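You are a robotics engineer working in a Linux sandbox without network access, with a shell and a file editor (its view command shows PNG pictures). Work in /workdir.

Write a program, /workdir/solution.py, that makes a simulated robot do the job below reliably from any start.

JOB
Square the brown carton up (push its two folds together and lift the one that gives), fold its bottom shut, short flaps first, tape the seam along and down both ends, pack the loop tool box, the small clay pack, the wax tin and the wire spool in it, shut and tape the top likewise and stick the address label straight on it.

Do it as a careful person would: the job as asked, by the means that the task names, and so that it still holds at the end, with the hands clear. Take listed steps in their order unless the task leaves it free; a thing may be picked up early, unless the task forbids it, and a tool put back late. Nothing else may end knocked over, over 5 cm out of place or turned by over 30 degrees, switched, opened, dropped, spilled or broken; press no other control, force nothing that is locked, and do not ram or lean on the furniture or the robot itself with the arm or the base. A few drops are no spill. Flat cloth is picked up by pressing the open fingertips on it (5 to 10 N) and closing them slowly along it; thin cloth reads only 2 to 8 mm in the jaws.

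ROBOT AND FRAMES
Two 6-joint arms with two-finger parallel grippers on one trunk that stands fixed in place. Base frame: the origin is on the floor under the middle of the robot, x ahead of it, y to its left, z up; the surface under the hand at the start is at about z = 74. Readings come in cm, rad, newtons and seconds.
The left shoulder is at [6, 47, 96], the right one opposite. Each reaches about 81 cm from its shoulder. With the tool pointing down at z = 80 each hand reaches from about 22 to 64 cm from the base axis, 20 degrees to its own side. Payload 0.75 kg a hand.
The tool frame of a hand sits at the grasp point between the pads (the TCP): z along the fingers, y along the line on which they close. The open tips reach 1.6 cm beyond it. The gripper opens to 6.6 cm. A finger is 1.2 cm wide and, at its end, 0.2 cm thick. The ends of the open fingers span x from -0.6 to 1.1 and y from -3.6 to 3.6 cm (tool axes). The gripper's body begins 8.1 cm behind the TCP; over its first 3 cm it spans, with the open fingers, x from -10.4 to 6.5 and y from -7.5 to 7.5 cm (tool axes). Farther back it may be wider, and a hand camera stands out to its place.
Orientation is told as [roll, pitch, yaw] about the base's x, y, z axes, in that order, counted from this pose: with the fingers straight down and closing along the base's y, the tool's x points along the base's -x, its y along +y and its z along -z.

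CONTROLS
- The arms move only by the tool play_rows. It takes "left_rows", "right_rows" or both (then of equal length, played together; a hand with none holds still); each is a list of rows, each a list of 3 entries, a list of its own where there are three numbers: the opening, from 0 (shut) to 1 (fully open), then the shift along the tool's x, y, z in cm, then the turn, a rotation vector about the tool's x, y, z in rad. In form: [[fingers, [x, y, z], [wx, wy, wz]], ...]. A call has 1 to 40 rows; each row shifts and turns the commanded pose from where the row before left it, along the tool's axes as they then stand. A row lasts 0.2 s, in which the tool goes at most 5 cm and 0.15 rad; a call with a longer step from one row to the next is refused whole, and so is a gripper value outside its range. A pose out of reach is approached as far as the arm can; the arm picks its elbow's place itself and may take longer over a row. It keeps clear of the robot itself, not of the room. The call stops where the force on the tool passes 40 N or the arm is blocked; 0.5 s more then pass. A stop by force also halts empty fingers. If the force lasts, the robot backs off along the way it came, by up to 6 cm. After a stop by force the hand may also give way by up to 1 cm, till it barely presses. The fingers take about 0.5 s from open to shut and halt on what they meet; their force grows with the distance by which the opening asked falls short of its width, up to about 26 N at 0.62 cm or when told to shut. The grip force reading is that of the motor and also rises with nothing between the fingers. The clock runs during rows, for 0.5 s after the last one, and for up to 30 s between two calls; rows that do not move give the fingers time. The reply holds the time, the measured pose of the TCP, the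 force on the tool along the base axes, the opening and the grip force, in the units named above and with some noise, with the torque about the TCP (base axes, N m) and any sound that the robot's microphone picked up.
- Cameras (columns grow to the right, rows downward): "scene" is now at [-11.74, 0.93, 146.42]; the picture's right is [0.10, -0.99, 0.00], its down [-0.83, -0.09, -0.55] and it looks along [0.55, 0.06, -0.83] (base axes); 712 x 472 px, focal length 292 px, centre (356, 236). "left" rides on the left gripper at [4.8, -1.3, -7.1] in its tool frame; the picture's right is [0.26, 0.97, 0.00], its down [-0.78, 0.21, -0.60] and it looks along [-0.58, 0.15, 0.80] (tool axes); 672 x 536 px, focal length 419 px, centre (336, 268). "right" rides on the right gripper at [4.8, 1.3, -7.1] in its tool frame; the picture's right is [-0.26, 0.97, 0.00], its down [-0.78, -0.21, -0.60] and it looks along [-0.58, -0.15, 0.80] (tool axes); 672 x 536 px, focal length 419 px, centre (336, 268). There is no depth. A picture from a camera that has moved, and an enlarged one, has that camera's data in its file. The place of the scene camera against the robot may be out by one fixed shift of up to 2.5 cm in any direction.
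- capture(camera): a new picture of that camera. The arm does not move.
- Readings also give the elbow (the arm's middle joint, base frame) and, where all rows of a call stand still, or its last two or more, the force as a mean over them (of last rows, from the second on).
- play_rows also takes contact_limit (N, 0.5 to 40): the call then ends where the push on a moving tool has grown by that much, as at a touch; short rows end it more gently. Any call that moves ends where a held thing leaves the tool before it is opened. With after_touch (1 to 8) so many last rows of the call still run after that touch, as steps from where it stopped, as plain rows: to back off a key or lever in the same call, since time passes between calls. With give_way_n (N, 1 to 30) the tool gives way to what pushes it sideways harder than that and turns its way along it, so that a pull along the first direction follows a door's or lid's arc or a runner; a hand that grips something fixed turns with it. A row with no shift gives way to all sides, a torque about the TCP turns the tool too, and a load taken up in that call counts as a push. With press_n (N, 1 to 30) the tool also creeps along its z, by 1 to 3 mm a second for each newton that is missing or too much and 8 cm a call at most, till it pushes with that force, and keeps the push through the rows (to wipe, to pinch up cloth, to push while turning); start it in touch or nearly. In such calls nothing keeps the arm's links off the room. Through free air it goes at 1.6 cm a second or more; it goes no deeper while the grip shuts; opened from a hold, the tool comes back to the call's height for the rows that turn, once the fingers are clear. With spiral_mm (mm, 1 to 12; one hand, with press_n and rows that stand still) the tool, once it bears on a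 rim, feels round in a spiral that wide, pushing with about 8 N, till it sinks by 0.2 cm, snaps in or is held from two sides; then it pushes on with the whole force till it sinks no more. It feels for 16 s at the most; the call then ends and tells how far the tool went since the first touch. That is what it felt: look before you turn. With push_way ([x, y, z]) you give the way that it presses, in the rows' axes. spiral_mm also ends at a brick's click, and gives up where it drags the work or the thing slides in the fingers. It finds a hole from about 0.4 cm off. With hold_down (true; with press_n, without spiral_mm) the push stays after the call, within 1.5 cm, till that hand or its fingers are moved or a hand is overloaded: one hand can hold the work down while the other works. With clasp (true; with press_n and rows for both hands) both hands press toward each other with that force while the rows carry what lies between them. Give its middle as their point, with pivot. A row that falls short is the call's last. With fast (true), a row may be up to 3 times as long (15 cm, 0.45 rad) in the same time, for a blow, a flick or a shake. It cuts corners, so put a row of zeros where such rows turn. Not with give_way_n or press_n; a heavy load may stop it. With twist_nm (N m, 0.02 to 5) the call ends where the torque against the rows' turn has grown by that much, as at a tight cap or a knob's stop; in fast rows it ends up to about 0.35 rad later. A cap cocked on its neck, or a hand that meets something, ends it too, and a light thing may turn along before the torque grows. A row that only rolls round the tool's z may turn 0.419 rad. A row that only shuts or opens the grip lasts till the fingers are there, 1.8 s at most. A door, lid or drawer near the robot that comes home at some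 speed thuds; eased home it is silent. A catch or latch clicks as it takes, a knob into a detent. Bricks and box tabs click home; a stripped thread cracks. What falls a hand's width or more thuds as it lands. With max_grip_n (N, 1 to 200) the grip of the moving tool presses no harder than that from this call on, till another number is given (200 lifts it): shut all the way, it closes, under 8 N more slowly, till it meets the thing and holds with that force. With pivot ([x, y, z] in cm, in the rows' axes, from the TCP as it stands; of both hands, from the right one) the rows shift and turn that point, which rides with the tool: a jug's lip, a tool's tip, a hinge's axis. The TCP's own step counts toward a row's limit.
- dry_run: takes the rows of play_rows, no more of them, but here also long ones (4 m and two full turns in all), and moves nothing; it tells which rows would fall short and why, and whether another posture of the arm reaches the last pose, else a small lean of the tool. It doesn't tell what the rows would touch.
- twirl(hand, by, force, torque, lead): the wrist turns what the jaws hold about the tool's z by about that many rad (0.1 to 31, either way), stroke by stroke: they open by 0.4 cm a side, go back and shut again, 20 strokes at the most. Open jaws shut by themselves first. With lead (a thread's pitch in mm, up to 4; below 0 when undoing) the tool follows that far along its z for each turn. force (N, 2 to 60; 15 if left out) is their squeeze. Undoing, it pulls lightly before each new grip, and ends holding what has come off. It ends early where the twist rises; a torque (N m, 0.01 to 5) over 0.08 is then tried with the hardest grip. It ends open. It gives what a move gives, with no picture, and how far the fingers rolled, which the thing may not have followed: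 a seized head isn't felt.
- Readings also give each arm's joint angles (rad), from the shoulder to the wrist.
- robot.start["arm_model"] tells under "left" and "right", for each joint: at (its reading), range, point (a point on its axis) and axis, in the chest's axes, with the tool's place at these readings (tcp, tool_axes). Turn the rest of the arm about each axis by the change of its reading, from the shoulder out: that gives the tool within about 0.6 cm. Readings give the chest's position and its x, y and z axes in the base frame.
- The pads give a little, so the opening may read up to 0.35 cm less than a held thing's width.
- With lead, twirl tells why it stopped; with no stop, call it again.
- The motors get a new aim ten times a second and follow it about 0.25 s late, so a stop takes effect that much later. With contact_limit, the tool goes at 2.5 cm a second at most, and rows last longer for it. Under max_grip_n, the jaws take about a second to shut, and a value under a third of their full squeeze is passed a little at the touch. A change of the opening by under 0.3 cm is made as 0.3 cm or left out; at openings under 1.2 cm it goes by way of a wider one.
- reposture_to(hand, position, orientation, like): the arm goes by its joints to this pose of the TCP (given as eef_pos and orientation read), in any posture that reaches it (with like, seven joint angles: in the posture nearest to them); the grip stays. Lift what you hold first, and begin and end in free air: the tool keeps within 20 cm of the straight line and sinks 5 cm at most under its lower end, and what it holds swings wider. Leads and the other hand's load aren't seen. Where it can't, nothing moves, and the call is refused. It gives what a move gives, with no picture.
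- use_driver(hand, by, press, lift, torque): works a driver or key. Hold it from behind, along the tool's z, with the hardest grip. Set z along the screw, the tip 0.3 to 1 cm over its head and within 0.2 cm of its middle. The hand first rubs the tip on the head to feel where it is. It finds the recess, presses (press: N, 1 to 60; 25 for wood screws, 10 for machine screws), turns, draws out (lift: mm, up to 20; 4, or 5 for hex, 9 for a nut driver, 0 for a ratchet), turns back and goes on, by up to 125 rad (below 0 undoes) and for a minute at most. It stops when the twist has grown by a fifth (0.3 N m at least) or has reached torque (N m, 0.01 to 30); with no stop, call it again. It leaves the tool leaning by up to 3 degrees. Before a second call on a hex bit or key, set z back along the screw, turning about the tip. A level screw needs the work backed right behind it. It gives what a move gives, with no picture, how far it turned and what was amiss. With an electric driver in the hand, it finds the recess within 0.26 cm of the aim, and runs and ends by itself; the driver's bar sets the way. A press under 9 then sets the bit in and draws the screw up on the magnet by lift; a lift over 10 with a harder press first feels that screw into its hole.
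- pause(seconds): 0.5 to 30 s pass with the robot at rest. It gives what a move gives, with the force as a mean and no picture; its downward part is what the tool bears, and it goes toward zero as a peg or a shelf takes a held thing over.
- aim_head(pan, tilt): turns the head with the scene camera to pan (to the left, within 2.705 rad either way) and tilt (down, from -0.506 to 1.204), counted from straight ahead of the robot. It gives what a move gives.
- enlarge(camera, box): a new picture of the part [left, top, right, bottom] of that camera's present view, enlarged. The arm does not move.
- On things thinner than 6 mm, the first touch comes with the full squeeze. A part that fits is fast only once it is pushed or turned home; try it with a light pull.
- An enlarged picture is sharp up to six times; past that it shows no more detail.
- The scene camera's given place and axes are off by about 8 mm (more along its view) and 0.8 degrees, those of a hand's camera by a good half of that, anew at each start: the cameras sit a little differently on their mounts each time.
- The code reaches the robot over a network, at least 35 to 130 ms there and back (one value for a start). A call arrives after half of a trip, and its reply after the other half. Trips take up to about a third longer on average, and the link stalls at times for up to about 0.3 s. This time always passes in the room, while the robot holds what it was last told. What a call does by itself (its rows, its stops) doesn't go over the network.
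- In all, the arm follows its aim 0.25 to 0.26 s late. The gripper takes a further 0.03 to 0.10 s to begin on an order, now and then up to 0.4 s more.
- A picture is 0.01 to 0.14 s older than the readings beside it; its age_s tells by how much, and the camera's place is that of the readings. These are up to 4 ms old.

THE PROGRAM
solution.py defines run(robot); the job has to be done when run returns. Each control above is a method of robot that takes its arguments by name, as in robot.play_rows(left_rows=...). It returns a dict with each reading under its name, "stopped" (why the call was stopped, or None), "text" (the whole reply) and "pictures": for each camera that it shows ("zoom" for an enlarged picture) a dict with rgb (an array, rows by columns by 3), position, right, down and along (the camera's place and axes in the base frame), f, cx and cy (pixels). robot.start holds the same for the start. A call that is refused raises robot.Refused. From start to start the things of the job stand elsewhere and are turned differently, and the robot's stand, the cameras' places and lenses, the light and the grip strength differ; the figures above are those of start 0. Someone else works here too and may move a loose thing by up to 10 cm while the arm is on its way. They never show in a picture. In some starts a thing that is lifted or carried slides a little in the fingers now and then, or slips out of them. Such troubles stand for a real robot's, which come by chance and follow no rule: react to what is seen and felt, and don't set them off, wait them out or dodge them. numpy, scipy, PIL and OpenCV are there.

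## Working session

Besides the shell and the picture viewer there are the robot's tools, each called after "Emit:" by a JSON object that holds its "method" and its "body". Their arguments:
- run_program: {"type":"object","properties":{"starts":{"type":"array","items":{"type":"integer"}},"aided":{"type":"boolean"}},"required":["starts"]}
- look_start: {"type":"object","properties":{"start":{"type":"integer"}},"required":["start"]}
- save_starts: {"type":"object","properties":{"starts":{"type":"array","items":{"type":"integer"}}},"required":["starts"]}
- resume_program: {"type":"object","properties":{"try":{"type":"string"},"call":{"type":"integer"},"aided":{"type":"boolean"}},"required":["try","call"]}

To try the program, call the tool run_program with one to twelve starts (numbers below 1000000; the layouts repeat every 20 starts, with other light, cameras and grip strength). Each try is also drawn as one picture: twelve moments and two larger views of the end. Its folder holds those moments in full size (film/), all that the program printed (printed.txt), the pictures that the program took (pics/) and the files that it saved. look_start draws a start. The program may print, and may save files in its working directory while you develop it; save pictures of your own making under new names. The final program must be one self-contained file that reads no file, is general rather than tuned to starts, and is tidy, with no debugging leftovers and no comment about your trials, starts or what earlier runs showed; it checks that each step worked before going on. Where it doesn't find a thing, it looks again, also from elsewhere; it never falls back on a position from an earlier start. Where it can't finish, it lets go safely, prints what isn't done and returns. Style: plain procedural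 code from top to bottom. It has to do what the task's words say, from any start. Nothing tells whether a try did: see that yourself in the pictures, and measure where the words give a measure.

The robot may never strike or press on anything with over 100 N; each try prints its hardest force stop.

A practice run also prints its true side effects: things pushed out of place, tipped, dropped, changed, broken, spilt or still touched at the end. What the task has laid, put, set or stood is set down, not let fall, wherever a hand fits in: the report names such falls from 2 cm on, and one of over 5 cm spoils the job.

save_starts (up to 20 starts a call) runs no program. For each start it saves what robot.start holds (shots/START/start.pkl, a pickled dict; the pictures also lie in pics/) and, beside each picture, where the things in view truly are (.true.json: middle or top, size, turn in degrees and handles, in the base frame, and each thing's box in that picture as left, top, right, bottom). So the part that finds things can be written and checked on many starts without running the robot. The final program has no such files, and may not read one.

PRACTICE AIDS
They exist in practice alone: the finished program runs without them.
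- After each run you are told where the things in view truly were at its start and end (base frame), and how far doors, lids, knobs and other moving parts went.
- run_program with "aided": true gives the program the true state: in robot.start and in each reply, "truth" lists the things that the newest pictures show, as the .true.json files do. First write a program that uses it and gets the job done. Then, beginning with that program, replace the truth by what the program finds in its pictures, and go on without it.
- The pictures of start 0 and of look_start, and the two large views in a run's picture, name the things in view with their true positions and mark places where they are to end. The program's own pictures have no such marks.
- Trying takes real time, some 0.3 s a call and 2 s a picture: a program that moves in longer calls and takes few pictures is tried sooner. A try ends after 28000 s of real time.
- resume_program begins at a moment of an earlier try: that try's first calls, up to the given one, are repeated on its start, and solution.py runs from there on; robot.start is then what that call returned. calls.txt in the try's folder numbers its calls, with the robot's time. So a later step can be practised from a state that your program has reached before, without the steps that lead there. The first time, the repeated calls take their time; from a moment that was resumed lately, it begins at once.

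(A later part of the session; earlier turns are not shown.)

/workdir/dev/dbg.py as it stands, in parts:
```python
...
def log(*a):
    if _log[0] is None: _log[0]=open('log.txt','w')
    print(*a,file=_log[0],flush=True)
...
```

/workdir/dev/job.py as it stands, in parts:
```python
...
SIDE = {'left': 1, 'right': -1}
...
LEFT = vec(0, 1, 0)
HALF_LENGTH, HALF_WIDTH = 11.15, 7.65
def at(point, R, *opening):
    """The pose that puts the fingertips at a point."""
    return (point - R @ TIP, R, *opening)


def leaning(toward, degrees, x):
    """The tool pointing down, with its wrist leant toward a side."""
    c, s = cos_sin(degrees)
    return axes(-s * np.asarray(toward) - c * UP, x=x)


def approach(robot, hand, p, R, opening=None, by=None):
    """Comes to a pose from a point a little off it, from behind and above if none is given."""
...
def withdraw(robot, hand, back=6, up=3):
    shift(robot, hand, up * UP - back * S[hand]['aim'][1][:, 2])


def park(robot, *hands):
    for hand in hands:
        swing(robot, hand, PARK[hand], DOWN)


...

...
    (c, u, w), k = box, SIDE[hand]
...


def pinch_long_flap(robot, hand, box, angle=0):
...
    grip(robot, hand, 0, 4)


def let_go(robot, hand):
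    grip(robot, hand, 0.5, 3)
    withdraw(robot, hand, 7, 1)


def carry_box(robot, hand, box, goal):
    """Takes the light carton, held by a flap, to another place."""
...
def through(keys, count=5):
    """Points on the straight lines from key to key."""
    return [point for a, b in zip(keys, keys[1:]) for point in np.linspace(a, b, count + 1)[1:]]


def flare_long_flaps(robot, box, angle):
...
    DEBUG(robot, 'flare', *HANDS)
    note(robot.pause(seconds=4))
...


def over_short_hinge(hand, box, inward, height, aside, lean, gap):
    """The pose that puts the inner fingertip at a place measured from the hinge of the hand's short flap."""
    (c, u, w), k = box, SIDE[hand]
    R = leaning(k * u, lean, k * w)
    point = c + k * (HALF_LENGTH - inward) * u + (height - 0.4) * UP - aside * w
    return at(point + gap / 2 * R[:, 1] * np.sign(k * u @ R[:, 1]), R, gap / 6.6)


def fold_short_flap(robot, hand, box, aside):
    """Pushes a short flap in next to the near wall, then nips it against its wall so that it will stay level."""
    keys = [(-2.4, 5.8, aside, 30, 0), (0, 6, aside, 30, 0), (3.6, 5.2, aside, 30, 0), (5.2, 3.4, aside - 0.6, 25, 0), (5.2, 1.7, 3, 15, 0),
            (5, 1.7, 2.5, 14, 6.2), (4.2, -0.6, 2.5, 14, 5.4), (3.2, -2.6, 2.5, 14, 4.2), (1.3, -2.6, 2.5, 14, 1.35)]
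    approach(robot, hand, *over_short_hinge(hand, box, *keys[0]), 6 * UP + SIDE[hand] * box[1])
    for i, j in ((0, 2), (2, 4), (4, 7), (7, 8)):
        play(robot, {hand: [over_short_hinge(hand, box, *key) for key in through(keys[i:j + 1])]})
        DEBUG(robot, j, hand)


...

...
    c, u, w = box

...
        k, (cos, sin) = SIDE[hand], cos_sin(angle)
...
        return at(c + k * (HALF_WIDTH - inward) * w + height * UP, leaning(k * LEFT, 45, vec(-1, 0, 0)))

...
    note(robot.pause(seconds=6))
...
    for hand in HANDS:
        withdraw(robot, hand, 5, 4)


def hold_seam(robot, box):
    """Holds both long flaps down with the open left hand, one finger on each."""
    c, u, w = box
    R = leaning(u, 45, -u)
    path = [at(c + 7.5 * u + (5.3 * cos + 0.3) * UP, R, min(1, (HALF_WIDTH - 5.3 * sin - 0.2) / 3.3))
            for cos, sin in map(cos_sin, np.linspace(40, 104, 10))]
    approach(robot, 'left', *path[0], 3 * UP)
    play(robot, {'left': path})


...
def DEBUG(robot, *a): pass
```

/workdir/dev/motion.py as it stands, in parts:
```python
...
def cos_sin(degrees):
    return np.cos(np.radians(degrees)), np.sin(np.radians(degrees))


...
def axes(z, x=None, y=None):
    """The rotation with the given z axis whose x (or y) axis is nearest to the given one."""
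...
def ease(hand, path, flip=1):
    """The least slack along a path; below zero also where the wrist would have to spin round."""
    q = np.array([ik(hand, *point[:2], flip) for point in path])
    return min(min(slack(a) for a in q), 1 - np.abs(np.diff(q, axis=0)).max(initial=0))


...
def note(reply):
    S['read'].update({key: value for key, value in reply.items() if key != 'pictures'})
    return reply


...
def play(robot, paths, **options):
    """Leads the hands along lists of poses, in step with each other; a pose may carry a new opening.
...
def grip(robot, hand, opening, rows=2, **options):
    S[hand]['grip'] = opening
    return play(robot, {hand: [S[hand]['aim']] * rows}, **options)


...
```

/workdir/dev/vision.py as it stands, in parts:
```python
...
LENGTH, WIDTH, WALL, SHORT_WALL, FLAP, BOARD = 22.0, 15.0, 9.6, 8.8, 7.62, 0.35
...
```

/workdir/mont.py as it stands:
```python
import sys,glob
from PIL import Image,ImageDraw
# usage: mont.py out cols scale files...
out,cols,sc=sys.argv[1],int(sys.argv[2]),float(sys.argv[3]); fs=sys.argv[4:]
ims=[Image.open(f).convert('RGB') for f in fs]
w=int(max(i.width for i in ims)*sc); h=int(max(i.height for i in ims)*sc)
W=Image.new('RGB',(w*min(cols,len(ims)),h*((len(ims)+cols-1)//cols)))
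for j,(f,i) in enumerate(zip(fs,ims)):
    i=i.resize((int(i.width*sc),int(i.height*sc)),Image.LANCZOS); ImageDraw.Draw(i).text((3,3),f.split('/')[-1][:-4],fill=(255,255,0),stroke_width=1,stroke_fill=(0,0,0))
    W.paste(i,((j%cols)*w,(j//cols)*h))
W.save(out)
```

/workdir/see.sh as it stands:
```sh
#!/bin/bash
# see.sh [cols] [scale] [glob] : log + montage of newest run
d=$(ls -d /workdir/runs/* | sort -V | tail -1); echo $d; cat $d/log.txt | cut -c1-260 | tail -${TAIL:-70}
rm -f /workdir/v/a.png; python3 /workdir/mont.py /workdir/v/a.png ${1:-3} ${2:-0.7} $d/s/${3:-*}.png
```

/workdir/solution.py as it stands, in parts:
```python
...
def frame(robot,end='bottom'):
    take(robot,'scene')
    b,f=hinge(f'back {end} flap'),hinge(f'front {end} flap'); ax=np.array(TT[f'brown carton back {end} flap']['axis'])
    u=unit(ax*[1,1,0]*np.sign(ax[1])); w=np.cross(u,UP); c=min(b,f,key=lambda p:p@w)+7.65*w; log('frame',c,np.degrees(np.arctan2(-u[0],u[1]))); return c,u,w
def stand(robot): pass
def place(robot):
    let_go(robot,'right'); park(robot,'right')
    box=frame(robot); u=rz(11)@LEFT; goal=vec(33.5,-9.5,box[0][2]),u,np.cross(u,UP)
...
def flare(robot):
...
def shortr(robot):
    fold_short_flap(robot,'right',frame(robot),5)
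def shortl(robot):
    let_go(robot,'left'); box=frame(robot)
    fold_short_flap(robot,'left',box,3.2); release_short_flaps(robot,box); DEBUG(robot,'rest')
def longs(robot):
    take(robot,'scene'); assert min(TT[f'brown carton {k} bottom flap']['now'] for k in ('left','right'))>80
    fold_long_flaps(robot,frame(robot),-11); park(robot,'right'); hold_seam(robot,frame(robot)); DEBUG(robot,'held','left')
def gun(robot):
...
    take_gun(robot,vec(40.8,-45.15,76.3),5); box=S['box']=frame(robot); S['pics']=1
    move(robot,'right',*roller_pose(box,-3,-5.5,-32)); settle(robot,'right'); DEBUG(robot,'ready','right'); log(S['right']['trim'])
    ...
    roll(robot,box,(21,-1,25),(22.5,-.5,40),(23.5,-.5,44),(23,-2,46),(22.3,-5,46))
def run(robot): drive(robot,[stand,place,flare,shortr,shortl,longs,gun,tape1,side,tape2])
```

```bash
cd /workdir && python3 - <<'EOF'
s=open('dev/job.py').read()
a=s.index('def handy(');b=s.index('def let_go(')
s=s[:a]+'''def on_long_flap(hand, box, angle, tilt=None, gap=0):
    """The pose with the jaws astride a long flap: the near one for the left hand, the far one for the right.

    Angles count inward from upright; with a gap, the inner finger lies on the flap."""
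    (c, u, w), k = box, SIDE[hand]
    flap, tool = (np.array(cos_sin(a)) @ [UP, k * w] for a in (angle, angle if tilt is None else tilt))
    R = axes(-np.array(cos_sin(35 if hand == 'left' else 48)) @ [tool, k * u], x=k * u)
    point = c - k * HALF_WIDTH * w + 4.5 * k * u + (4.5 + 0.3 * gap) * flap
    return at(point - gap / 2 * R[:, 1] * np.sign(k * w @ R[:, 1]), R, gap / 6.6)


def pinch_long_flap(robot, hand, box, angle=0):
    p, R, _ = on_long_flap(hand, box, angle)
    approach(robot, hand, p, R, 0.6, -8 * R[:, 2])
    grip(robot, hand, 0, 4)


'''+s[b:]
a=s.index('def flare_long_flaps(');b=s.index('def over_short_hinge(')
s=s[:a]+'''def flare_long_flaps(robot, box, angle):
    """Bends the two pinched long flaps outward, out of the way of the short flaps and the hands."""
    keys = [(0, 0, 0), (-28, -28, 0)] + [(-30, -28, 3.5), (angle, -28, 3.5)] * (angle < -30)
    play(robot, {hand: [on_long_flap(hand, box, *key) for key in through(keys, 8)] for hand in HANDS})
    DEBUG(robot, 'flare', *HANDS)
    note(robot.pause(seconds=4))
    keys = [keys[-1], (0.4 * angle, 0.4 * angle, keys[-1][2])]
    play(robot, {hand: [on_long_flap(hand, box, *key) for key in through(keys, 8)] for hand in HANDS})


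'''+s[b:]
a=s.index('def fold_long_flaps(');b=s.index('def hold_seam(')
s=s[:a]+'''def fold_long_flaps(robot, box, start):
    """Pushes the near long flap shut against the left hand, then bears on it while the far one follows."""
    c, u, w = box

    def arc(hand, angle, r):
        k, (cos, sin) = SIDE[hand], cos_sin(angle)
        inward, height = (r * sin - cos, r * cos + 0.3 * sin) if angle > 0 else (FLAP * sin - 1, r * cos)
        return at(c + k * (HALF_WIDTH - inward) * w + height * UP, leaning(k * LEFT, 45, vec(-1, 0, 0)))

    def sweep(hand, keys):
        play(robot, {hand: [arc(hand, *key) for key in through(keys, 8)]})
        DEBUG(robot, keys[-1], *HANDS)
    for hand, r in (('left', 4), ('right', 6.2)):
        approach(robot, hand, *arc(hand, start - 14, r), 0, 6 * UP + 3 * SIDE[hand] * w)
    sweep('left', [(start - 14, 4), (start + 6, 4)])
    sweep('right', [(start - 14, 6.2), (25, 6.2), (65, 5.6)])
    sweep('right', [(65, 5.6), (108, 5.2)])
    sweep('left', [(start + 6, 4), (start - 6, 6.2), (25, 6.2), (65, 5.6)])
    sweep('left', [(65, 5.6), (104, 5.2)])
    note(robot.pause(seconds=6))
    play(robot, {hand: [arc(hand, a, 5.4) for a in np.linspace(100, 30, 9)] for hand in HANDS})
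    for hand in HANDS:
        withdraw(robot, hand, 5, 4)


'''+s[b:]
s=s.replace(", 2.5, 10, ",", 2.5, 14, ")
open('dev/job.py','w').write(s)
s=open('solution.py').read()
a=s.index('def probe(');b=s.index('def shortr(')
s=s[:a]+'''def place(robot):
    let_go(robot,'right'); park(robot,'right')
    box=frame(robot); u=rz(11)@LEFT; goal=vec(33.5,-9.5,box[0][2]),u,np.cross(u,UP)
    pinch_long_flap(robot,'left',box); carry_box(robot,'left',box,goal); DEBUG(robot,'placed','left')
def flare(robot):
    box=frame(robot); S['pics']=1; pinch_long_flap(robot,'right',box); flare_long_flaps(robot,box,-28); let_go(robot,'right'); DEBUG(robot,'flared'); S['pics']=0
'''+s[b:]
s=s.replace('[stand,flare,place','[stand,place,flare').replace("fold_long_flaps(robot,frame(robot));","fold_long_flaps(robot,frame(robot),-11);")
s=s.replace("def gun(robot):\n","def gun(robot):\n    assert min(TT[f'brown carton {k} bottom flap']['now'] for k in ('front','back'))>85\n")
s=s.replace(",(22.3,-5,25),(26,-3,25))",")")
open('solution.py','w').write(s)
EOF
echo "036_start6 stand" > resume.txt
```

```text
(no output)
```

Emit:
{"method": "resume_program", "body": {"try": "036_start6", "call": 142, "aided": true}}

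```text
start 6: the program ran to its end; ended at 288 s after 54 calls; force stops 1, the hardest at 45 N; side effects: none; picture: runs/061_start6/film.png
truly, at the start (base frame, cm): brown carton middle [43.0, -10.7, 74.2], turned -80.0 degrees; loop tool box middle [42.2, 18.3, 75.2], turned 100.0 degrees; brown carton inside top [38.9, -11.4, 81.8], turned -80.0 degrees; small clay pack middle [31.9, 14.1, 75.6], turned -54.0 degrees; wax tin middle [39.5, 36.2, 75.3], turned -137.0 degrees; wire spool middle [30.4, 30.6, 75.7], turned 36.0 degrees; address label middle [55.0, 20.1, 81.5], turned -83.0 degrees; brown carton left bottom flap middle [34.3, -8.7, 74.8], turned to 0.0 degrees (shut 90.0, open 0.0); lid middle [41.0, 47.5, 84.6], turned -90.0 degrees; brown carton front bottom flap middle [34.5, -12.2, 74.2], turned to 0.0 degrees (shut 90.0, open 0.0); brown carton left wall middle [42.4, -7.2, 74.8], turned to 2.0 degrees (shut 90.0, open 0.0); brown carton left top flap middle [50.5, -5.8, 74.8], turned to 0.0 degrees (shut 90.0, open 0.0); brown carton front top flap middle [51.5, -9.2, 74.2], turned to 0.0 degrees (shut 90.0, open 0.0); shellac tub middle [41.0, 47.5, 79.4], turned -90.0 degrees; brown carton back bottom flap middle [37.1, -27.0, 75.1], turned to 0.0 degrees (shut 90.0, open 0.0); brown carton back wall middle [45.6, -25.5, 75.1], turned to 178.0 degrees (shut 90.0, open 0.0)
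truly, at the end (base frame, cm): brown carton middle [26.6, -9.1, 86.4], turned -76.0 degrees; loop tool box middle [42.2, 18.4, 75.2], turned 100.0 degrees; brown carton inside top [34.1, -7.2, 90.6], turned -76.0 degrees; small clay pack middle [32.0, 16.1, 75.6], turned -51.0 degrees; wax tin middle [39.5, 36.2, 75.3], turned -137.0 degrees; wire spool middle [30.4, 30.6, 75.7], turned 36.0 degrees; address label middle [55.0, 20.1, 81.5], turned -83.0 degrees; brown carton right bottom flap middle [36.2, -15.3, 93.0], turned to 55.5 degrees (shut 90.0, open 0.0); brown carton left bottom flap middle [32.2, -0.4, 90.8], turned to 90.4 degrees (shut 90.0, open 0.0); brown carton front bottom flap middle [25.9, -9.2, 95.0], turned to -11.3 degrees (shut 90.0, open 0.0); brown carton left wall middle [31.4, 3.4, 86.4], turned to 87.4 degrees (shut 90.0, open 0.0); brown carton right wall middle [36.9, -18.3, 86.4], turned to 87.4 degrees (shut 90.0, open 0.0); brown carton back bottom flap middle [42.4, -5.7, 95.0], turned to -11.3 degrees (shut 90.0, open 0.0); brown carton back wall middle [41.7, -5.9, 86.4], turned to 92.6 degrees (shut 90.0, open 0.0); brown carton left top flap middle [31.4, 3.3, 78.2], turned to 0.4 degrees (shut 90.0, open 0.0); brown carton right top flap middle [36.9, -18.3, 78.2], turned to 0.3 degrees (shut 90.0, open 0.0)
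truly, parts that move: brown carton left bottom flap turns from 90 (shut) to 0 (open) degrees: 0 at the start, 0 to 160.9 on the way, 90.4 at the end; brown carton front bottom flap turns from 90 (shut) to 0 (open) degrees: 0 at the start, -25.7 to 1 on the way, -11.3 at the end; brown carton left wall turns from 90 (shut) to 0 (open) degrees: 2 at the start, 2 to 93.8 on the way, 87.4 at the end; brown carton left top flap turns from 90 (shut) to 0 (open) degrees: 0 at the start, 0 to 0.4 on the way, 0.4 at the end; brown carton front top flap turns from 90 (shut) to 0 (open) degrees: 0 at the start, -4.8 to 1.4 on the way, -3.7 at the end; brown carton back bottom flap turns from 90 (shut) to 0 (open) degrees: 0 at the start, -25 to 0 on the way, -11.3 at the end; brown carton back wall turns from 90 (shut) to 0 (open) degrees: 178 at the start, 86.2 to 178 on the way, 92.6 at the end; brown carton right bottom flap turns from 90 (shut) to 0 (open) degrees: 0 at the start, 0 to 81.8 on the way, 55.5 at the end
EXC 
    s(robot)
    ~^^^^^^^
  File "solution.py", line 31, in longs
    take(robot,'scene'); assert min(TT[f'brown carton {k} bottom flap']['now'] for k in ('left','right'))>80
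                                ^^^^^^^^^^^^^^^^^^^^^^^^^^^^^^^^^^^^^^^^^^^^^^^^^^^^^^^^^^^^^^^^^^^^^^^^^^^^
AssertionError
```

```bash
cd /workdir && TAIL=120 ./see.sh 4 0.5 | cut -c1-130
```

```text
/workdir/runs/061_start6
frame [ 36.59 -11.82  91.2 ] 15.004920382860224
placed l tip [25.1 -6.5 95.7] e [-0.  0.  0.] er [0. 0. 0.] F [ 3. -7.  0.] w 0.24 q [ 1.2  0.4  1.5  0.2  0.7 -0.3]
placed bb=0 fb=0 lb=0 rb=0 ft=1 lt=0 bw=98 lw=82 rw=82 ([32.7, -9.5, 90.6], -79.0)
== done place call 151 t 209.9
frame [33.71 -9.24 91.2 ] 10.972240237811643
flare l tip [23.5 -6.5 95.4] e [0.3 0.1 0.2] er [-0.  0.  1.] F [ 2. -2.  3.] w 0.26 q [ 1.4  0.3  1.6 -0.7  0.7  0.3]
flare r tip [ 44.  -11.8  95.3] e [-0.1  0.   0.2] er [ 0. -1.  1.] F [-10.  -4.  -1.] w 0.26 q [ 0.4  0.7  1.2  0.9  1.6 -1.3]
flare bb=-25 fb=-25 lb=0 rb=0 bt=1 ft=-0 bw=100 lw=80 rw=80 ([33.0, -9.1, 90.7], -79.0)
flared l tip [24.5 -6.4 95.9] e [0.1 0.  0.2] er [-0.  0.  0.] F [-1.  0. -4.] w 0.24 q [ 1.3  0.3  1.5 -0.2  0.6 -0.1]
flared r tip [ 45.1 -17.  100.8] e [ 0.3 -0.1 -0.4] er [-0.  1. -0.] F [-0.  1. -3.] w 3.33 q [ 0.3  0.4  1.3  0.9  1.5 -1.5]
flared bb=-11 fb=-11 lb=0 rb=0 ft=0 lt=0 bw=100 lw=80 rw=80 ([33.0, -9.3, 90.7], -80.0)
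== done flare call 162 t 230.5
frame [33.92 -9.02 91.4 ] 10.407711312490058
2 r tip [ 30.8 -18.   96.2] e [ 0.4 -0.6  0. ] er [-0. -1.  0.] F [-3. -9. -1.] w 0.0 q [ 0.6 -0.   2.   0.5  1.   0.2]
2 bb=-11 fb=-12 lb=0 rb=33 ft=0 rt=0 bw=86 lw=94 rw=94 ([33.2, -9.1, 90.8], -79.0)
4 r tip [ 32.1 -15.4  93.2] e [0.1 0.  0.5] er [ 1. -1.  0.] F [-6. -5.  3.] w 0.0 q [0.8 0.1 1.8 0.3 1.  0.5]
4 bb=-11 fb=-12 lb=0 rb=70 ft=0 rt=0 bw=93 lw=87 rw=87 ([33.5, -8.6, 90.9], -77.0)
  [173] STOP stopped in row 13 (right hand): the force on the tool passed its limit at 45 N (the readings are from after the stop)
7 r tip [ 33.7 -18.3  91.6] e [0. 0. 0.] er [0. 0. 0.] F [-3. -2.  1.] w 4.86 q [0.7 0.1 1.9 0.3 1.  0.4]
7 bb=-11 fb=-12 lb=0 rb=77 ft=-2 rt=0 bw=94 lw=86 rw=86 ([33.9, -8.6, 90.9], -78.0)
8 r tip [ 34.4 -19.1  91.2] e [1.  0.6 2.9] er [ 3. -3. -0.] F [ 3.  0. 23.] w 1.5 q [0.7 0.1 1.9 0.3 0.9 0.3]
8 bb=-11 fb=-11 lb=0 rb=82 bt=4 ft=-5 rt=0 bw=92 lw=88 rw=88 
== done shortr call 176 t 249.4
frame [34.71 -7.79 91.4 ] 14.452428251092979
2 l tip [29.8 -1.1 96.5] e [0.1 0.1 0.3] er [-0. -0. -0.] F [-4. 10. -1.] w 0.0 q [ 1.1  0.3  1.6  0.2  0.8 -1.9]
2 bb=-11 fb=-11 lb=33 rb=82 ft=-4 rt=0 bw=92 lw=88 rw=88 ([33.7, -8.3, 90.9], -76.0)
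4 l tip [30.6 -3.  93.8] e [ 0.3 -0.2  1.1] er [-1. -1.  0.] F [-2.  8.  2.] w 0.0 q [ 1.1  0.5  1.2  0.1  1.1 -1.8]
4 bb=-11 fb=-11 lb=65 rb=80 lt=0 rt=0 bw=91 lw=89 rw=89 ([33.8, -8.2, 90.7], -77.0)
7 l tip [29.9  0.8 88.9] e [ 0.1 -0.4  1. ] er [-1. -0.  0.] F [-0. -2.  7.] w 4.23 q [ 1.1  0.4  1.5  0.1  0.9 -1.9]
7 bb=-11 fb=-11 lb=114 rb=80 lt=0 rt=0 bw=91 lw=89 rw=89 ([33.7, -8.0, 90.6], -77.0)
  [190] STOP stopped in row 5 (left hand): the held thing left the tool; the commanded pose is now the measured one
8 l tip [30.   1.9 88.5] e [0.3 0.1 0.3] er [-0. -0.  0.] F [ 2. -3.  1.] w 1.39 q [ 1.1  0.4  1.5  0.1  0.9 -1.9]
8 bb=-11 fb=-11 lb=157 rb=80 lt=0 rt=0 bw=90 lw=90 rw=90 ([34.1, -8.4, 90.6], -78.0)
rest l tip [29.4  3.5 99.5] e [ 0.2 -0.1  0. ] er [-0. -0.  0.] F [-1. -0. -3.] w 4.45 q [ 1.1  0.3  1.4  0.1  1.2 -1.8]
rest r tip [ 35.4 -20.6  99.8] e [ 0.  -0.2  0.4] er [ 0. -0. -0.] F [-0.  1. -4.] w 4.49 q [0.6 0.1 1.7 0.2 1.3 0.3]
rest bb=-11 fb=-11 lb=90 rb=56 lt=0 rt=0 bw=93 lw=87 rw=87 ([34.1, -7.2, 90.6], -76.0)
== done shortl call 195 t 287.8
Traceback (most recent call last):
  File "/workdir/dev/dbg.py", line 53, in drive
    s(robot)
    ~^^^^^^^
  File "solution.py", line 31, in longs
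    take(robot,'scene'); assert min(TT[f'brown carton {k} bottom flap']['now'] for k in ('left','right'))>80
                                ^^^^^^^^^^^^^^^^^^^^^^^^^^^^^^^^^^^^^^^^^^^^^^^^^^^^^^^^^^^^^^^^^^^^^^^^^^^^
AssertionError
```

View /workdir/v/a.png

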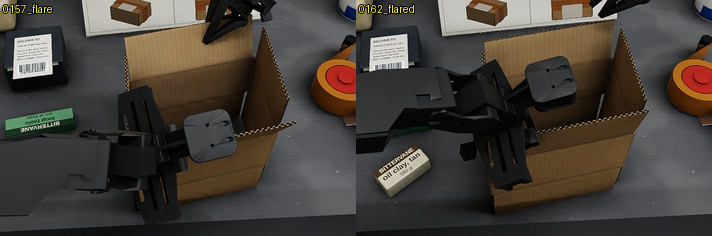

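```bash
cd /workdir && python3 - <<'EOF'
s=open('dev/job.py').read()
a=s.index('def over_short_hinge(');b=s.index('def fold_long_flaps(')
s=s[:a]+'''def over_short_hinge(hand, box, inward, height, lean, gap):
    """The pose that puts the inner fingertip at a place measured from the hinge of the hand's short flap."""
    (c, u, w), k = box, SIDE[hand]
    R = leaning(k * u, lean, k * w)
    point = c + k * (HALF_LENGTH - inward) * u + (height - 0.4) * UP - (3.2 if hand == 'left' else 5) * w
    return at(point + gap / 2 * R[:, 1] * np.sign(k * u @ R[:, 1]), R, gap / 6.6)


def fold_short_flap(robot, hand, box):
    """Pushes a short flap in next to the near wall, then nips it against its wall so that it will stay level."""
    keys = [(-2.4, 5.8, 30, 0), (0, 6, 30, 0), (3.6, 5.2, 30, 0), (5.4, 3.6, 20, 0), (5.6, 2.6, 14, 6.6), (5.5, -0.9, 14, 6.6),
            (4.7, -2.1, 14, 5.8), (3.2, -2.8, 14, 4.2), (1.3, -2.8, 14, 1.35)]
    approach(robot, hand, *over_short_hinge(hand, box, *keys[0]), 6 * UP + SIDE[hand] * box[1])
    for i, j in ((0, 2), (2, 4), (4, 5), (5, 7), (7, 8)):
        play(robot, {hand: [over_short_hinge(hand, box, *key) for key in through(keys[i:j + 1])]})
        DEBUG(robot, j, hand)


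def release_short_flaps(robot, box):
    note(robot.pause(seconds=10))
    keys = [(1.3, -2.8, 14, 1.35), (3, -2, 14, 4.2), (3, 2, 14, 4.6), (1, 9, 14, 4.6)]
    play(robot, {hand: [over_short_hinge(hand, box, *key) for key in through(keys)] for hand in HANDS})


'''+s[b:]
open('dev/job.py','w').write(s)
s=open('solution.py').read()
s=s.replace("frame(robot),5)","frame(robot))").replace("box,3.2)","box)").replace("+7.65*w; log","+7.65*w; c[2]=91.2 if end=='bottom' else 84.1; log")
open('solution.py','w').write(s)
EOF
echo "061_start6 flare" > resume.txt
```

```text
(no output)
```

Emit:
{"method": "resume_program", "body": {"try": "061_start6", "call": 162, "aided": true}}

```text
start 6: the program ran to its end; ended at 350 s after 70 calls; force stops 0; side effects: kit carton back bottom is still touched; picture: runs/062_start6/film.png
truly, at the start (base frame, cm): brown carton middle [43.0, -10.7, 74.2], turned -80.0 degrees; loop tool box middle [42.2, 18.3, 75.2], turned 100.0 degrees; brown carton inside top [38.9, -11.4, 81.8], turned -80.0 degrees; small clay pack middle [31.9, 14.1, 75.6], turned -54.0 degrees; wax tin middle [39.5, 36.2, 75.3], turned -137.0 degrees; wire spool middle [30.4, 30.6, 75.7], turned 36.0 degrees; address label middle [55.0, 20.1, 81.5], turned -83.0 degrees; brown carton left bottom flap middle [34.3, -8.7, 74.8], turned to 0.0 degrees (shut 90.0, open 0.0); lid middle [41.0, 47.5, 84.6], turned -90.0 degrees; brown carton front bottom flap middle [34.5, -12.2, 74.2], turned to 0.0 degrees (shut 90.0, open 0.0); brown carton left wall middle [42.4, -7.2, 74.8], turned to 2.0 degrees (shut 90.0, open 0.0); brown carton left top flap middle [50.5, -5.8, 74.8], turned to 0.0 degrees (shut 90.0, open 0.0); brown carton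 front top flap middle [51.5, -9.2, 74.2], turned to 0.0 degrees (shut 90.0, open 0.0); shellac tub middle [41.0, 47.5, 79.4], turned -90.0 degrees; brown carton back bottom flap middle [37.1, -27.0, 75.1], turned to 0.0 degrees (shut 90.0, open 0.0); brown carton back wall middle [45.6, -25.5, 75.1], turned to 178.0 degrees (shut 90.0, open 0.0)
truly, at the end (base frame, cm): brown carton middle [30.2, -9.9, 86.4], turned -62.0 degrees; loop tool box middle [42.2, 18.4, 75.2], turned 100.0 degrees; brown carton inside top [37.0, -6.3, 90.6], turned -62.0 degrees; small clay pack middle [32.0, 16.1, 75.6], turned -51.0 degrees; wax tin middle [39.5, 36.2, 75.3], turned -137.0 degrees; wire spool middle [30.4, 30.6, 75.7], turned 36.0 degrees; address label middle [55.0, 20.1, 81.5], turned -83.0 degrees; brown carton left bottom flap middle [33.5, -0.1, 90.2], turned to 99.8 degrees (shut 90.0, open 0.0); brown carton back bottom flap middle [41.3, -4.8, 93.3], turned to 56.3 degrees (shut 90.0, open 0.0); brown carton left wall middle [31.9, 3.3, 86.4], turned to 87.4 degrees (shut 90.0, open 0.0); brown carton back wall middle [44.1, -3.3, 86.4], turned to 92.6 degrees (shut 90.0, open 0.0); brown carton front bottom flap middle [30.4, -9.8, 95.0], turned to 2.9 degrees (shut 90.0, open 0.0); brown carton right bottom flap middle [40.7, -13.1, 90.3], turned to 97.1 degrees (shut 90.0, open 0.0); brown carton left top flap middle [31.9, 3.2, 78.2], turned to 0.4 degrees (shut 90.0, open 0.0); brown carton back top flap middle [44.0, -3.3, 77.8], turned to 0.4 degrees (shut 90.0, open 0.0); brown carton right wall middle [42.4, -16.5, 86.4], turned to 87.4 degrees (shut 90.0, open 0.0)
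truly, parts that move: brown carton left bottom flap turns from 90 (shut) to 0 (open) degrees: 0 at the start, 0 to 164.1 on the way, 99.8 at the end; brown carton front bottom flap turns from 90 (shut) to 0 (open) degrees: 0 at the start, -25.7 to 19 on the way, 2.9 at the end; brown carton left wall turns from 90 (shut) to 0 (open) degrees: 2 at the start, 2 to 93 on the way, 87.4 at the end; brown carton left top flap turns from 90 (shut) to 0 (open) degrees: 0 at the start, 0 to 0.4 on the way, 0.4 at the end; brown carton front top flap turns from 90 (shut) to 0 (open) degrees: 0 at the start, -5.7 to 1.4 on the way, 1.1 at the end; brown carton back bottom flap turns from 90 (shut) to 0 (open) degrees: 0 at the start, -25 to 79.4 on the way, 56.3 at the end; brown carton back wall turns from 90 (shut) to 0 (open) degrees: 178 at the start, 87 to 178 on the way, 92.6 at the end; brown carton right bottom flap turns from 90 (shut) to 0 (open) degrees: 0 at the start, 0 to 169.8 on the way, 97.1 at the end
EXC ile "/workdir/dev/dbg.py", line 53, in drive
    s(robot)
    ~^^^^^^^
  File "solution.py", line 34, in gun
    assert min(TT[f'brown carton {k} bottom flap']['now'] for k in ('front','back'))>85
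           ^^^^^^^^^^^^^^^^^^^^^^^^^^^^^^^^^^^^^^^^^^^^^^^^^^^^^^^^^^^^^^^^^^^^^^^^^^^^
AssertionError
```

```bash
cd /workdir && TAIL=120 ./see.sh 4 0.5 | cut -c1-130
```

```text
/workdir/runs/062_start6
frame [33.92 -9.02 91.2 ] 10.407711312490058
2 r tip [ 30.7 -17.9  96. ] e [ 0.3 -0.6 -0. ] er [-0. -0. -0.] F [-3. -8. -2.] w 0.0 q [ 0.6 -0.   2.   0.6  1.   0.2]
2 bb=-11 fb=-12 lb=0 rb=35 ft=0 rt=0 bw=87 lw=93 rw=93 ([33.2, -9.1, 90.8], -79.0)
4 r tip [ 30.6 -18.5  93. ] e [0.  0.  0.4] er [1. 0. 0.] F [1. 1. 4.] w 6.6 q [0.7 0.  1.9 0.3 1.  0.4]
4 bb=-11 fb=-11 lb=0 rb=66 ft=0 rt=0 bw=87 lw=93 rw=93 ([33.2, -9.1, 90.8], -80.0)
5 r tip [ 30.6 -18.6  89.6] e [-0.   0.   0.5] er [ 1. -0. -0.] F [1. 3. 6.] w 6.6 q [0.7 0.1 2.  0.3 0.9 0.4]
5 bb=-11 fb=-11 lb=0 rb=99 ft=0 rt=0 bw=88 lw=92 rw=92 ([33.1, -9.1, 90.9], -80.0)
7 r tip [ 31.  -18.8  89. ] e [0.2 0.9 1.5] er [ 2. -0. -2.] F [-0.  6. 25.] w 4.4 q [0.7 0.1 2.  0.3 0.9 0.4]
7 bb=-11 fb=-11 lb=0 rb=112 ft=-2 rt=0 bw=89 lw=91 rw=91 ([33.1, -9.0, 90.9], -79.0)
  [177] STOP stopped in row 5 (right hand): the held thing left the tool; the commanded pose is now the measured one
8 r tip [ 31.3 -20.5  88.5] e [ 0.3 -0.2  0.7] er [ 1. -1. -0.] F [ 3.  2. -1.] w 1.09 q [0.7 0.1 2.1 0.3 0.9 0.3]
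8 bb=-11 fb=-11 lb=0 rb=157 ft=-1 rt=0 bw=92 lw=88 rw=88 ([33.1, -9.0, 91.1], -79.0)
== done shortr call 179 t 252.6
frame [33.68 -8.6  91.2 ] 12.094757077012101
2 l tip [29.4 -1.6 96.3] e [0.4 0.3 0.3] er [ 0. -0.  1.] F [-5. 10. -0.] w 0.0 q [ 1.1  0.3  1.5  0.2  0.8 -1.9]
2 bb=-11 fb=-11 lb=32 rb=153 ft=-1 rt=0 bw=92 lw=88 rw=88 ([32.9, -9.2, 90.8], -78.0)
4 l tip [29.  -0.8 93.3] e [ 0.2 -0.1  0.7] er [-1. -1.  1.] F [ 2. -4.  3.] w 6.6 q [ 1.1  0.4  1.3  0.1  1.1 -1.8]
4 bb=-11 fb=-11 lb=61 rb=152 ft=-1 rt=0 bw=92 lw=88 rw=88 ([32.8, -9.2, 90.6], -78.0)
5 l tip [28.9 -0.9 89.8] e [ 0.2 -0.2  0.7] er [-1. -1.  1.] F [ 1. -3.  6.] w 6.6 q [ 1.1  0.5  1.4  0.1  1.  -1.8]
5 bb=-11 fb=-11 lb=95 rb=152 lt=0 rt=0 bw=92 lw=88 rw=88 ([32.8, -9.1, 90.6], -78.0)
7 l tip [28.6  0.  88.2] e [ 0.1 -0.5  0.7] er [-1. -0.  1.] F [  4. -11.   2.] w 4.23 q [ 1.1  0.5  1.5  0.1  0.9 -1.9]
7 fb=-11 lb=124 rb=153 ft=0 lt=0 rt=0 bw=92 lw=88 rw=88 ([32.6, -8.9, 90.6], -78.0)
  [195] STOP stopped in row 5 (left hand): the held thing left the tool; the commanded pose is now the measured one
8 l tip [28.6  1.1 87.9] e [0.2 0.1 0. ] er [ 0. -0.  1.] F [ 3. -5. -1.] w 1.22 q [ 1.1  0.4  1.5  0.1  0.9 -1.9]
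8 fb=-11 lb=162 rb=170 ft=0 lt=0 rt=0 bw=93 lw=87 rw=87 ([33.0, -8.7, 90.6], -77.0)
rest l tip [28.4  3.  99.1] e [ 0.4  0.1 -0.1] er [ 0. -0.  1.] F [-1.  0. -3.] w 4.56 q [ 1.1  0.3  1.4  0.1  1.2 -1.8]
rest r tip [ 31.5 -21.5  99.7] e [0.1 0.2 0.4] er [ 1. -1. -0.] F [ 0.  2. -4.] w 4.47 q [ 0.7 -0.1  1.8  0.2  1.3  0.4]
rest bb=-11 fb=-12 lb=109 rb=109 lt=0 rt=0 bw=93 lw=87 rw=87 ([33.0, -8.2, 90.6], -76.0)
== done shortl call 200 t 291.7
frame [34.03 -7.86 91.2 ] 13.897176315015358
(-5, 4) l tip [43.5 -5.7 94.9] e [ 0.4 -0.1 -0.3] er [0. 0. 0.] F [ 8. -7. -1.] w 0.0 q [0.8 0.7 1.  0.7 0.9 0.5]
(-5, 4) r tip [ 22.6 -10.6  96.8] e [0.1 0.1 0. ] er [ 0. -0. -0.] F [-1. -0. -3.] w 0.0 q [ 0.9 -0.2  2.2  0.9  0.6  0.2]
(-5, 4) bb=-10 fb=-12 lb=108 rb=108 bt=1 ft=1 bw=93 lw=87 rw=87 ([32.8, -8.3, 90.6], -76.0)
(65, 5.6) l tip [44.6 -5.1 95.2] e [1.5 0.5 0.1] er [ 0. -0.  1.] F [11. -4.  0.] w 0.0 q [0.8 0.7 1.  0.7 0.9 0.5]
(65, 5.6) r tip [30.1 -8.  94.3] e [-0.9  0.6  0.4] er [0. 1. 1.] F [-13.  -7.   5.] w 0.0 q [0.8 0.1 2.  1.  0.7 0.1]
(65, 5.6) bb=14 fb=19 lb=104 rb=104 bt=5 ft=-1 rt=0 bw=93 lw=87 rw=87 
(108, 5.2) l tip [44.9 -4.9 95.8] e [1.8 0.8 0.6] er [-0. -1.  2.] F [10. -1.  3.] w 0.0 q [0.8 0.7 1.  0.7 0.9 0.5]
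(108, 5.2) r tip [30.7 -7.7 91.2] e [-1.   0.8  1.3] er [1. 0. 1.] F [-9. -1. 14.] w 0.0 q [ 0.8  0.2  2.1  1.1  0.6 -0.1]
(108, 5.2) bb=28 fb=17 lb=104 rb=104 bt=12 ft=-6 rt=0 bw=93 lw=87 rw=87 
(65, 5.6) l tip [37.2 -7.7 95.4] e [ 0.3 -0.5  1.6] er [-1. -0.  0.] F [ 3. -3.  7.] w 0.0 q [0.9 0.6 1.3 0.7 0.8 0.5]
(65, 5.6) r tip [31.4 -8.3 90.1] e [-0.3  0.2  0.2] er [0. 0. 0.] F [-0. -0.  3.] w 0.0 q [ 0.7  0.2  2.1  1.1  0.6 -0.2]
(65, 5.6) bb=50 fb=4 lb=100 rb=97 ft=1 rt=0 bw=92 lw=88 rw=88 ([39.2, -5.6, 90.6], -70.0)
(104, 5.2) l tip [36.5 -8.1 92. ] e [ 0.2 -0.8  1.7] er [-2.  0.  0.] F [-3.  4. 13.] w 0.0 q [0.9 0.6 1.3 0.8 0.7 0.4]
(104, 5.2) r tip [31.5 -8.3 90.1] e [-0.2  0.1  0.2] er [ 0.  0. -0.] F [ 0. -1.  2.] w 0.0 q [ 0.7  0.2  2.1  1.1  0.6 -0.2]
(104, 5.2) bb=79 fb=3 lb=100 rb=97 ft=-0 rt=0 bw=93 lw=87 rw=87 ([39.3, -5.6, 90.6], -70.0)
frame [40.27 -5.33 91.2 ] 20.422333024723432
held l tip [37.9  1.4 92.9] e [ 0.2 -0.3  2.7] er [-2. -2. -0.] F [-3.  5. 18.] w 4.61 q [0.9 0.3 1.8 0.9 0.3 2. ]
held bb=56 fb=3 lb=100 rb=97 bt=0 lt=0 bw=93 lw=87 rw=87 ([37.0, -6.3, 90.6], -62.0)
== done longs call 232 t 350.1
Traceback (most recent call last):
  File "/workdir/dev/dbg.py", line 53, in drive
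    s(robot)
    ~^^^^^^^
  File "solution.py", line 34, in gun
    assert min(TT[f'brown carton {k} bottom flap']['now'] for k in ('front','back'))>85
           ^^^^^^^^^^^^^^^^^^^^^^^^^^^^^^^^^^^^^^^^^^^^^^^^^^^^^^^^^^^^^^^^^^^^^^^^^^^^
AssertionError
Traceback (most recent call last):
  File "/workdir/mont.py", line 5, in <module>
    ims=[Image.open(f).convert('RGB') for f in fs]
         ~~~~~~~~~~^^^
FileNotFoundError: [Errno 2] No such file or directory: '/workdir/runs/062_start6/s/*.png'
```

View /workdir/v/a.png

```text
The path /workdir/v/a.png does not exist. Please provide a valid path.
```

```bash
cd /workdir && python3 - <<'EOF'
s=open('dev/job.py').read()
a=s.index('def on_long_flap(');b=s.index('def let_go(')
s=s[:a]+'''def on_long_flap(hand, box, along, angle, tilt=None, gap=0):
    """The pose with the jaws astride a long flap: the near one for the left hand, the far one for the right.

    Angles count inward from upright; with a gap, the inner finger lies on the flap."""
    (c, u, w), k = box, SIDE[hand]
    flap, tool = (np.array(cos_sin(a)) @ [UP, k * w] for a in (angle, angle if tilt is None else tilt))
    R = axes(-np.array(cos_sin(18 + 4 * along if hand == 'left' else 48)) @ [tool, k * u], x=k * u)
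    point = c - k * HALF_WIDTH * w + along * k * u + (4.5 + 0.3 * gap) * flap
    return at(point - gap / 2 * R[:, 1] * np.sign(k * w @ R[:, 1]), R, gap / 6.6)


def pinch_long_flap(robot, hand, box, along, angle):
    p, R, _ = on_long_flap(hand, box, along, angle)
    approach(robot, hand, p, R, 0.6, -8 * R[:, 2])
    grip(robot, hand, 0, 4)


'''+s[b:]
a=s.index('def flare_long_flaps(');b=s.index('def over_short_hinge(')
s=s[:a]+'''def bend_long_flaps(robot, box, along, start, angle):
    """Bends the two pinched long flaps alike, and eases them back to where they stay."""
    keys = [(start, start, 0)] + ([(angle, angle, 0)] if angle > -30 else [(-28, -28, 0), (-30, -28, 3.5), (angle, -28, 3.5)])
    play(robot, {hand: [on_long_flap(hand, box, along, *key) for key in through(keys, 12)] for hand in HANDS})
    DEBUG(robot, 'bent', *HANDS)
    note(robot.pause(seconds=4))
    keys = [keys[-1], (0.45 * angle, 0.45 * angle, keys[-1][2])]
    play(robot, {hand: [on_long_flap(hand, box, along, *key) for key in through(keys, 8)] for hand in HANDS})


'''+s[b:]
a=s.index('def fold_long_flaps(');b=s.index('def hold_seam(')
s=s[:a]+'''def press_long_flaps(robot, box):
    """Pushes both half-shut long flaps down at once, so that the carton stays where it is."""
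    c, u, w = box

    def arc(hand, angle):
        k, (cos, sin) = SIDE[hand], cos_sin(angle)
        r = np.interp(angle, [0, 90], [6.2, 5.2])
        point = c + k * (HALF_WIDTH - r * sin + cos) * w + (r * cos + 0.3 * sin) * UP
        return at(point, leaning(k * LEFT, 45, vec(-1, 0, 0)))
    for hand in HANDS:
        approach(robot, hand, *arc(hand, 8), 0, 6 * UP + 3 * SIDE[hand] * w)
    for lo, hi in ((8, 45), (45, 70), (70, 104)):
        play(robot, {hand: [arc(hand, a) for a in np.linspace(lo, hi, 9)[1:]] for hand in HANDS})
        DEBUG(robot, hi, *HANDS)
    note(robot.pause(seconds=6))
    play(robot, {hand: [arc(hand, a) for a in np.linspace(100, 30, 9)] for hand in HANDS})
    for hand in HANDS:
        withdraw(robot, hand, 5, 4)


'''+s[b:]
open('dev/job.py','w').write(s)
s=open('solution.py').read()
s=s.replace("pinch_long_flap(robot,'left',box);","pinch_long_flap(robot,'left',box,4.5,0);").replace("pinch_long_flap(robot,'right',box); flare_long_flaps(robot,box,-28)","pinch_long_flap(robot,'right',box,4.5,0); bend_long_flaps(robot,box,4.5,0,-28)")
s=s.replace("def longs(robot):\n","""def bend(robot):
    box=frame(robot); S['pics']=1
    for h in HANDS: log(h,ease(h,[on_long_flap(h,box,6.5,a) for a in range(-28,52,4)])); pinch_long_flap(robot,h,box,6.5,-11)
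    bend_long_flaps(robot,box,6.5,-11,50)
    for h in HANDS: let_go(robot,h)
    DEBUG(robot,'rest')
def longs(robot):
""").replace("fold_long_flaps(robot,frame(robot),-11)","press_long_flaps(robot,frame(robot))").replace("shortl,longs","shortl,bend,longs")
open('solution.py','w').write(s)
EOF
echo "062_start6 shortl" > resume.txt
```

```text
(no output)
```

Emit:
{"method": "resume_program", "body": {"try": "062_start6", "call": 200, "aided": true}}

```text
start 6: the program ran to its end; ended at 447 s after 95 calls; force stops 0; side effects: kit carton back bottom is still touched; kit gun is still touched; picture: runs/063_start6/film.png
truly, at the start (base frame, cm): brown carton middle [43.0, -10.7, 74.2], turned -80.0 degrees; loop tool box middle [42.2, 18.3, 75.2], turned 100.0 degrees; brown carton inside top [38.9, -11.4, 81.8], turned -80.0 degrees; small clay pack middle [31.9, 14.1, 75.6], turned -54.0 degrees; wax tin middle [39.5, 36.2, 75.3], turned -137.0 degrees; wire spool middle [30.4, 30.6, 75.7], turned 36.0 degrees; address label middle [55.0, 20.1, 81.5], turned -83.0 degrees; brown carton left bottom flap middle [34.3, -8.7, 74.8], turned to 0.0 degrees (shut 90.0, open 0.0); lid middle [41.0, 47.5, 84.6], turned -90.0 degrees; brown carton front bottom flap middle [34.5, -12.2, 74.2], turned to 0.0 degrees (shut 90.0, open 0.0); brown carton left wall middle [42.4, -7.2, 74.8], turned to 2.0 degrees (shut 90.0, open 0.0); brown carton left top flap middle [50.5, -5.8, 74.8], turned to 0.0 degrees (shut 90.0, open 0.0); brown carton front top flap middle [51.5, -9.2, 74.2], turned to 0.0 degrees (shut 90.0, open 0.0); shellac tub middle [41.0, 47.5, 79.4], turned -90.0 degrees; brown carton back bottom flap middle [37.1, -27.0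, 75.1], turned to 0.0 degrees (shut 90.0, open 0.0); brown carton back wall middle [45.6, -25.5, 75.1], turned to 178.0 degrees (shut 90.0, open 0.0)
truly, at the end (base frame, cm): brown carton middle [26.0, -7.4, 86.4], turned -79.0 degrees; loop tool box middle [42.2, 18.4, 75.2], turned 100.0 degrees; brown carton inside top [33.6, -6.0, 90.6], turned -79.0 degrees; small clay pack middle [32.0, 16.1, 75.6], turned -51.0 degrees; wax tin middle [39.5, 36.2, 75.3], turned -137.0 degrees; wire spool middle [30.4, 30.6, 75.7], turned 36.0 degrees; address label middle [55.0, 20.1, 81.5], turned -83.0 degrees; red tape gun middle [32.2, 10.8, 104.9], turned -87.0 degrees; brown carton back bottom flap middle [37.5, -5.9, 91.2], turned to 90.5 degrees (shut 90.0, open 0.0); brown carton left bottom flap middle [32.1, 0.9, 90.2], turned to 99.7 degrees (shut 90.0, open 0.0); brown carton back wall middle [41.2, -5.2, 86.4], turned to 92.6 degrees (shut 90.0, open 0.0); brown carton left wall middle [31.6, 4.7, 86.4], turned to 87.4 degrees (shut 90.0, open 0.0); brown carton front bottom flap middle [29.8, -6.7, 91.2], turned to 90.5 degrees (shut 90.0, open 0.0); brown carton right bottom flap middle [35.2, -13.6, 90.4], turned to 97.0 degrees (shut 90.0, open 0.0); brown carton back top flap middle [41.2, -5.2, 77.8], turned to 0.4 degrees (shut 90.0, open 0.0); brown carton right wall middle [35.7, -17.3, 86.4], turned to 87.4 degrees (shut 90.0, open 0.0)
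truly, parts that move: brown carton left bottom flap turns from 90 (shut) to 0 (open) degrees: 0 at the start, 0 to 164.1 on the way, 99.7 at the end; brown carton front bottom flap turns from 90 (shut) to 0 (open) degrees: 0 at the start, -12 to 90.6 on the way, 90.5 at the end; brown carton left wall turns from 90 (shut) to 0 (open) degrees: 2 at the start, 2 to 93 on the way, 87.4 at the end; brown carton left top flap turns from 90 (shut) to 0 (open) degrees: 0 at the start, 0 to 0.4 on the way, 0.4 at the end; brown carton front top flap turns from 90 (shut) to 0 (open) degrees: 0 at the start, -1.8 to 1.1 on the way, 0.8 at the end; brown carton back bottom flap turns from 90 (shut) to 0 (open) degrees: 0 at the start, -11.2 to 90.5 on the way, 90.5 at the end; brown carton back wall turns from 90 (shut) to 0 (open) degrees: 178 at the start, 87 to 178 on the way, 92.6 at the end; brown carton right bottom flap turns from 90 (shut) to 0 (open) degrees: 0 at the start, 0 to 169.8 on the way, 97 at the end
```

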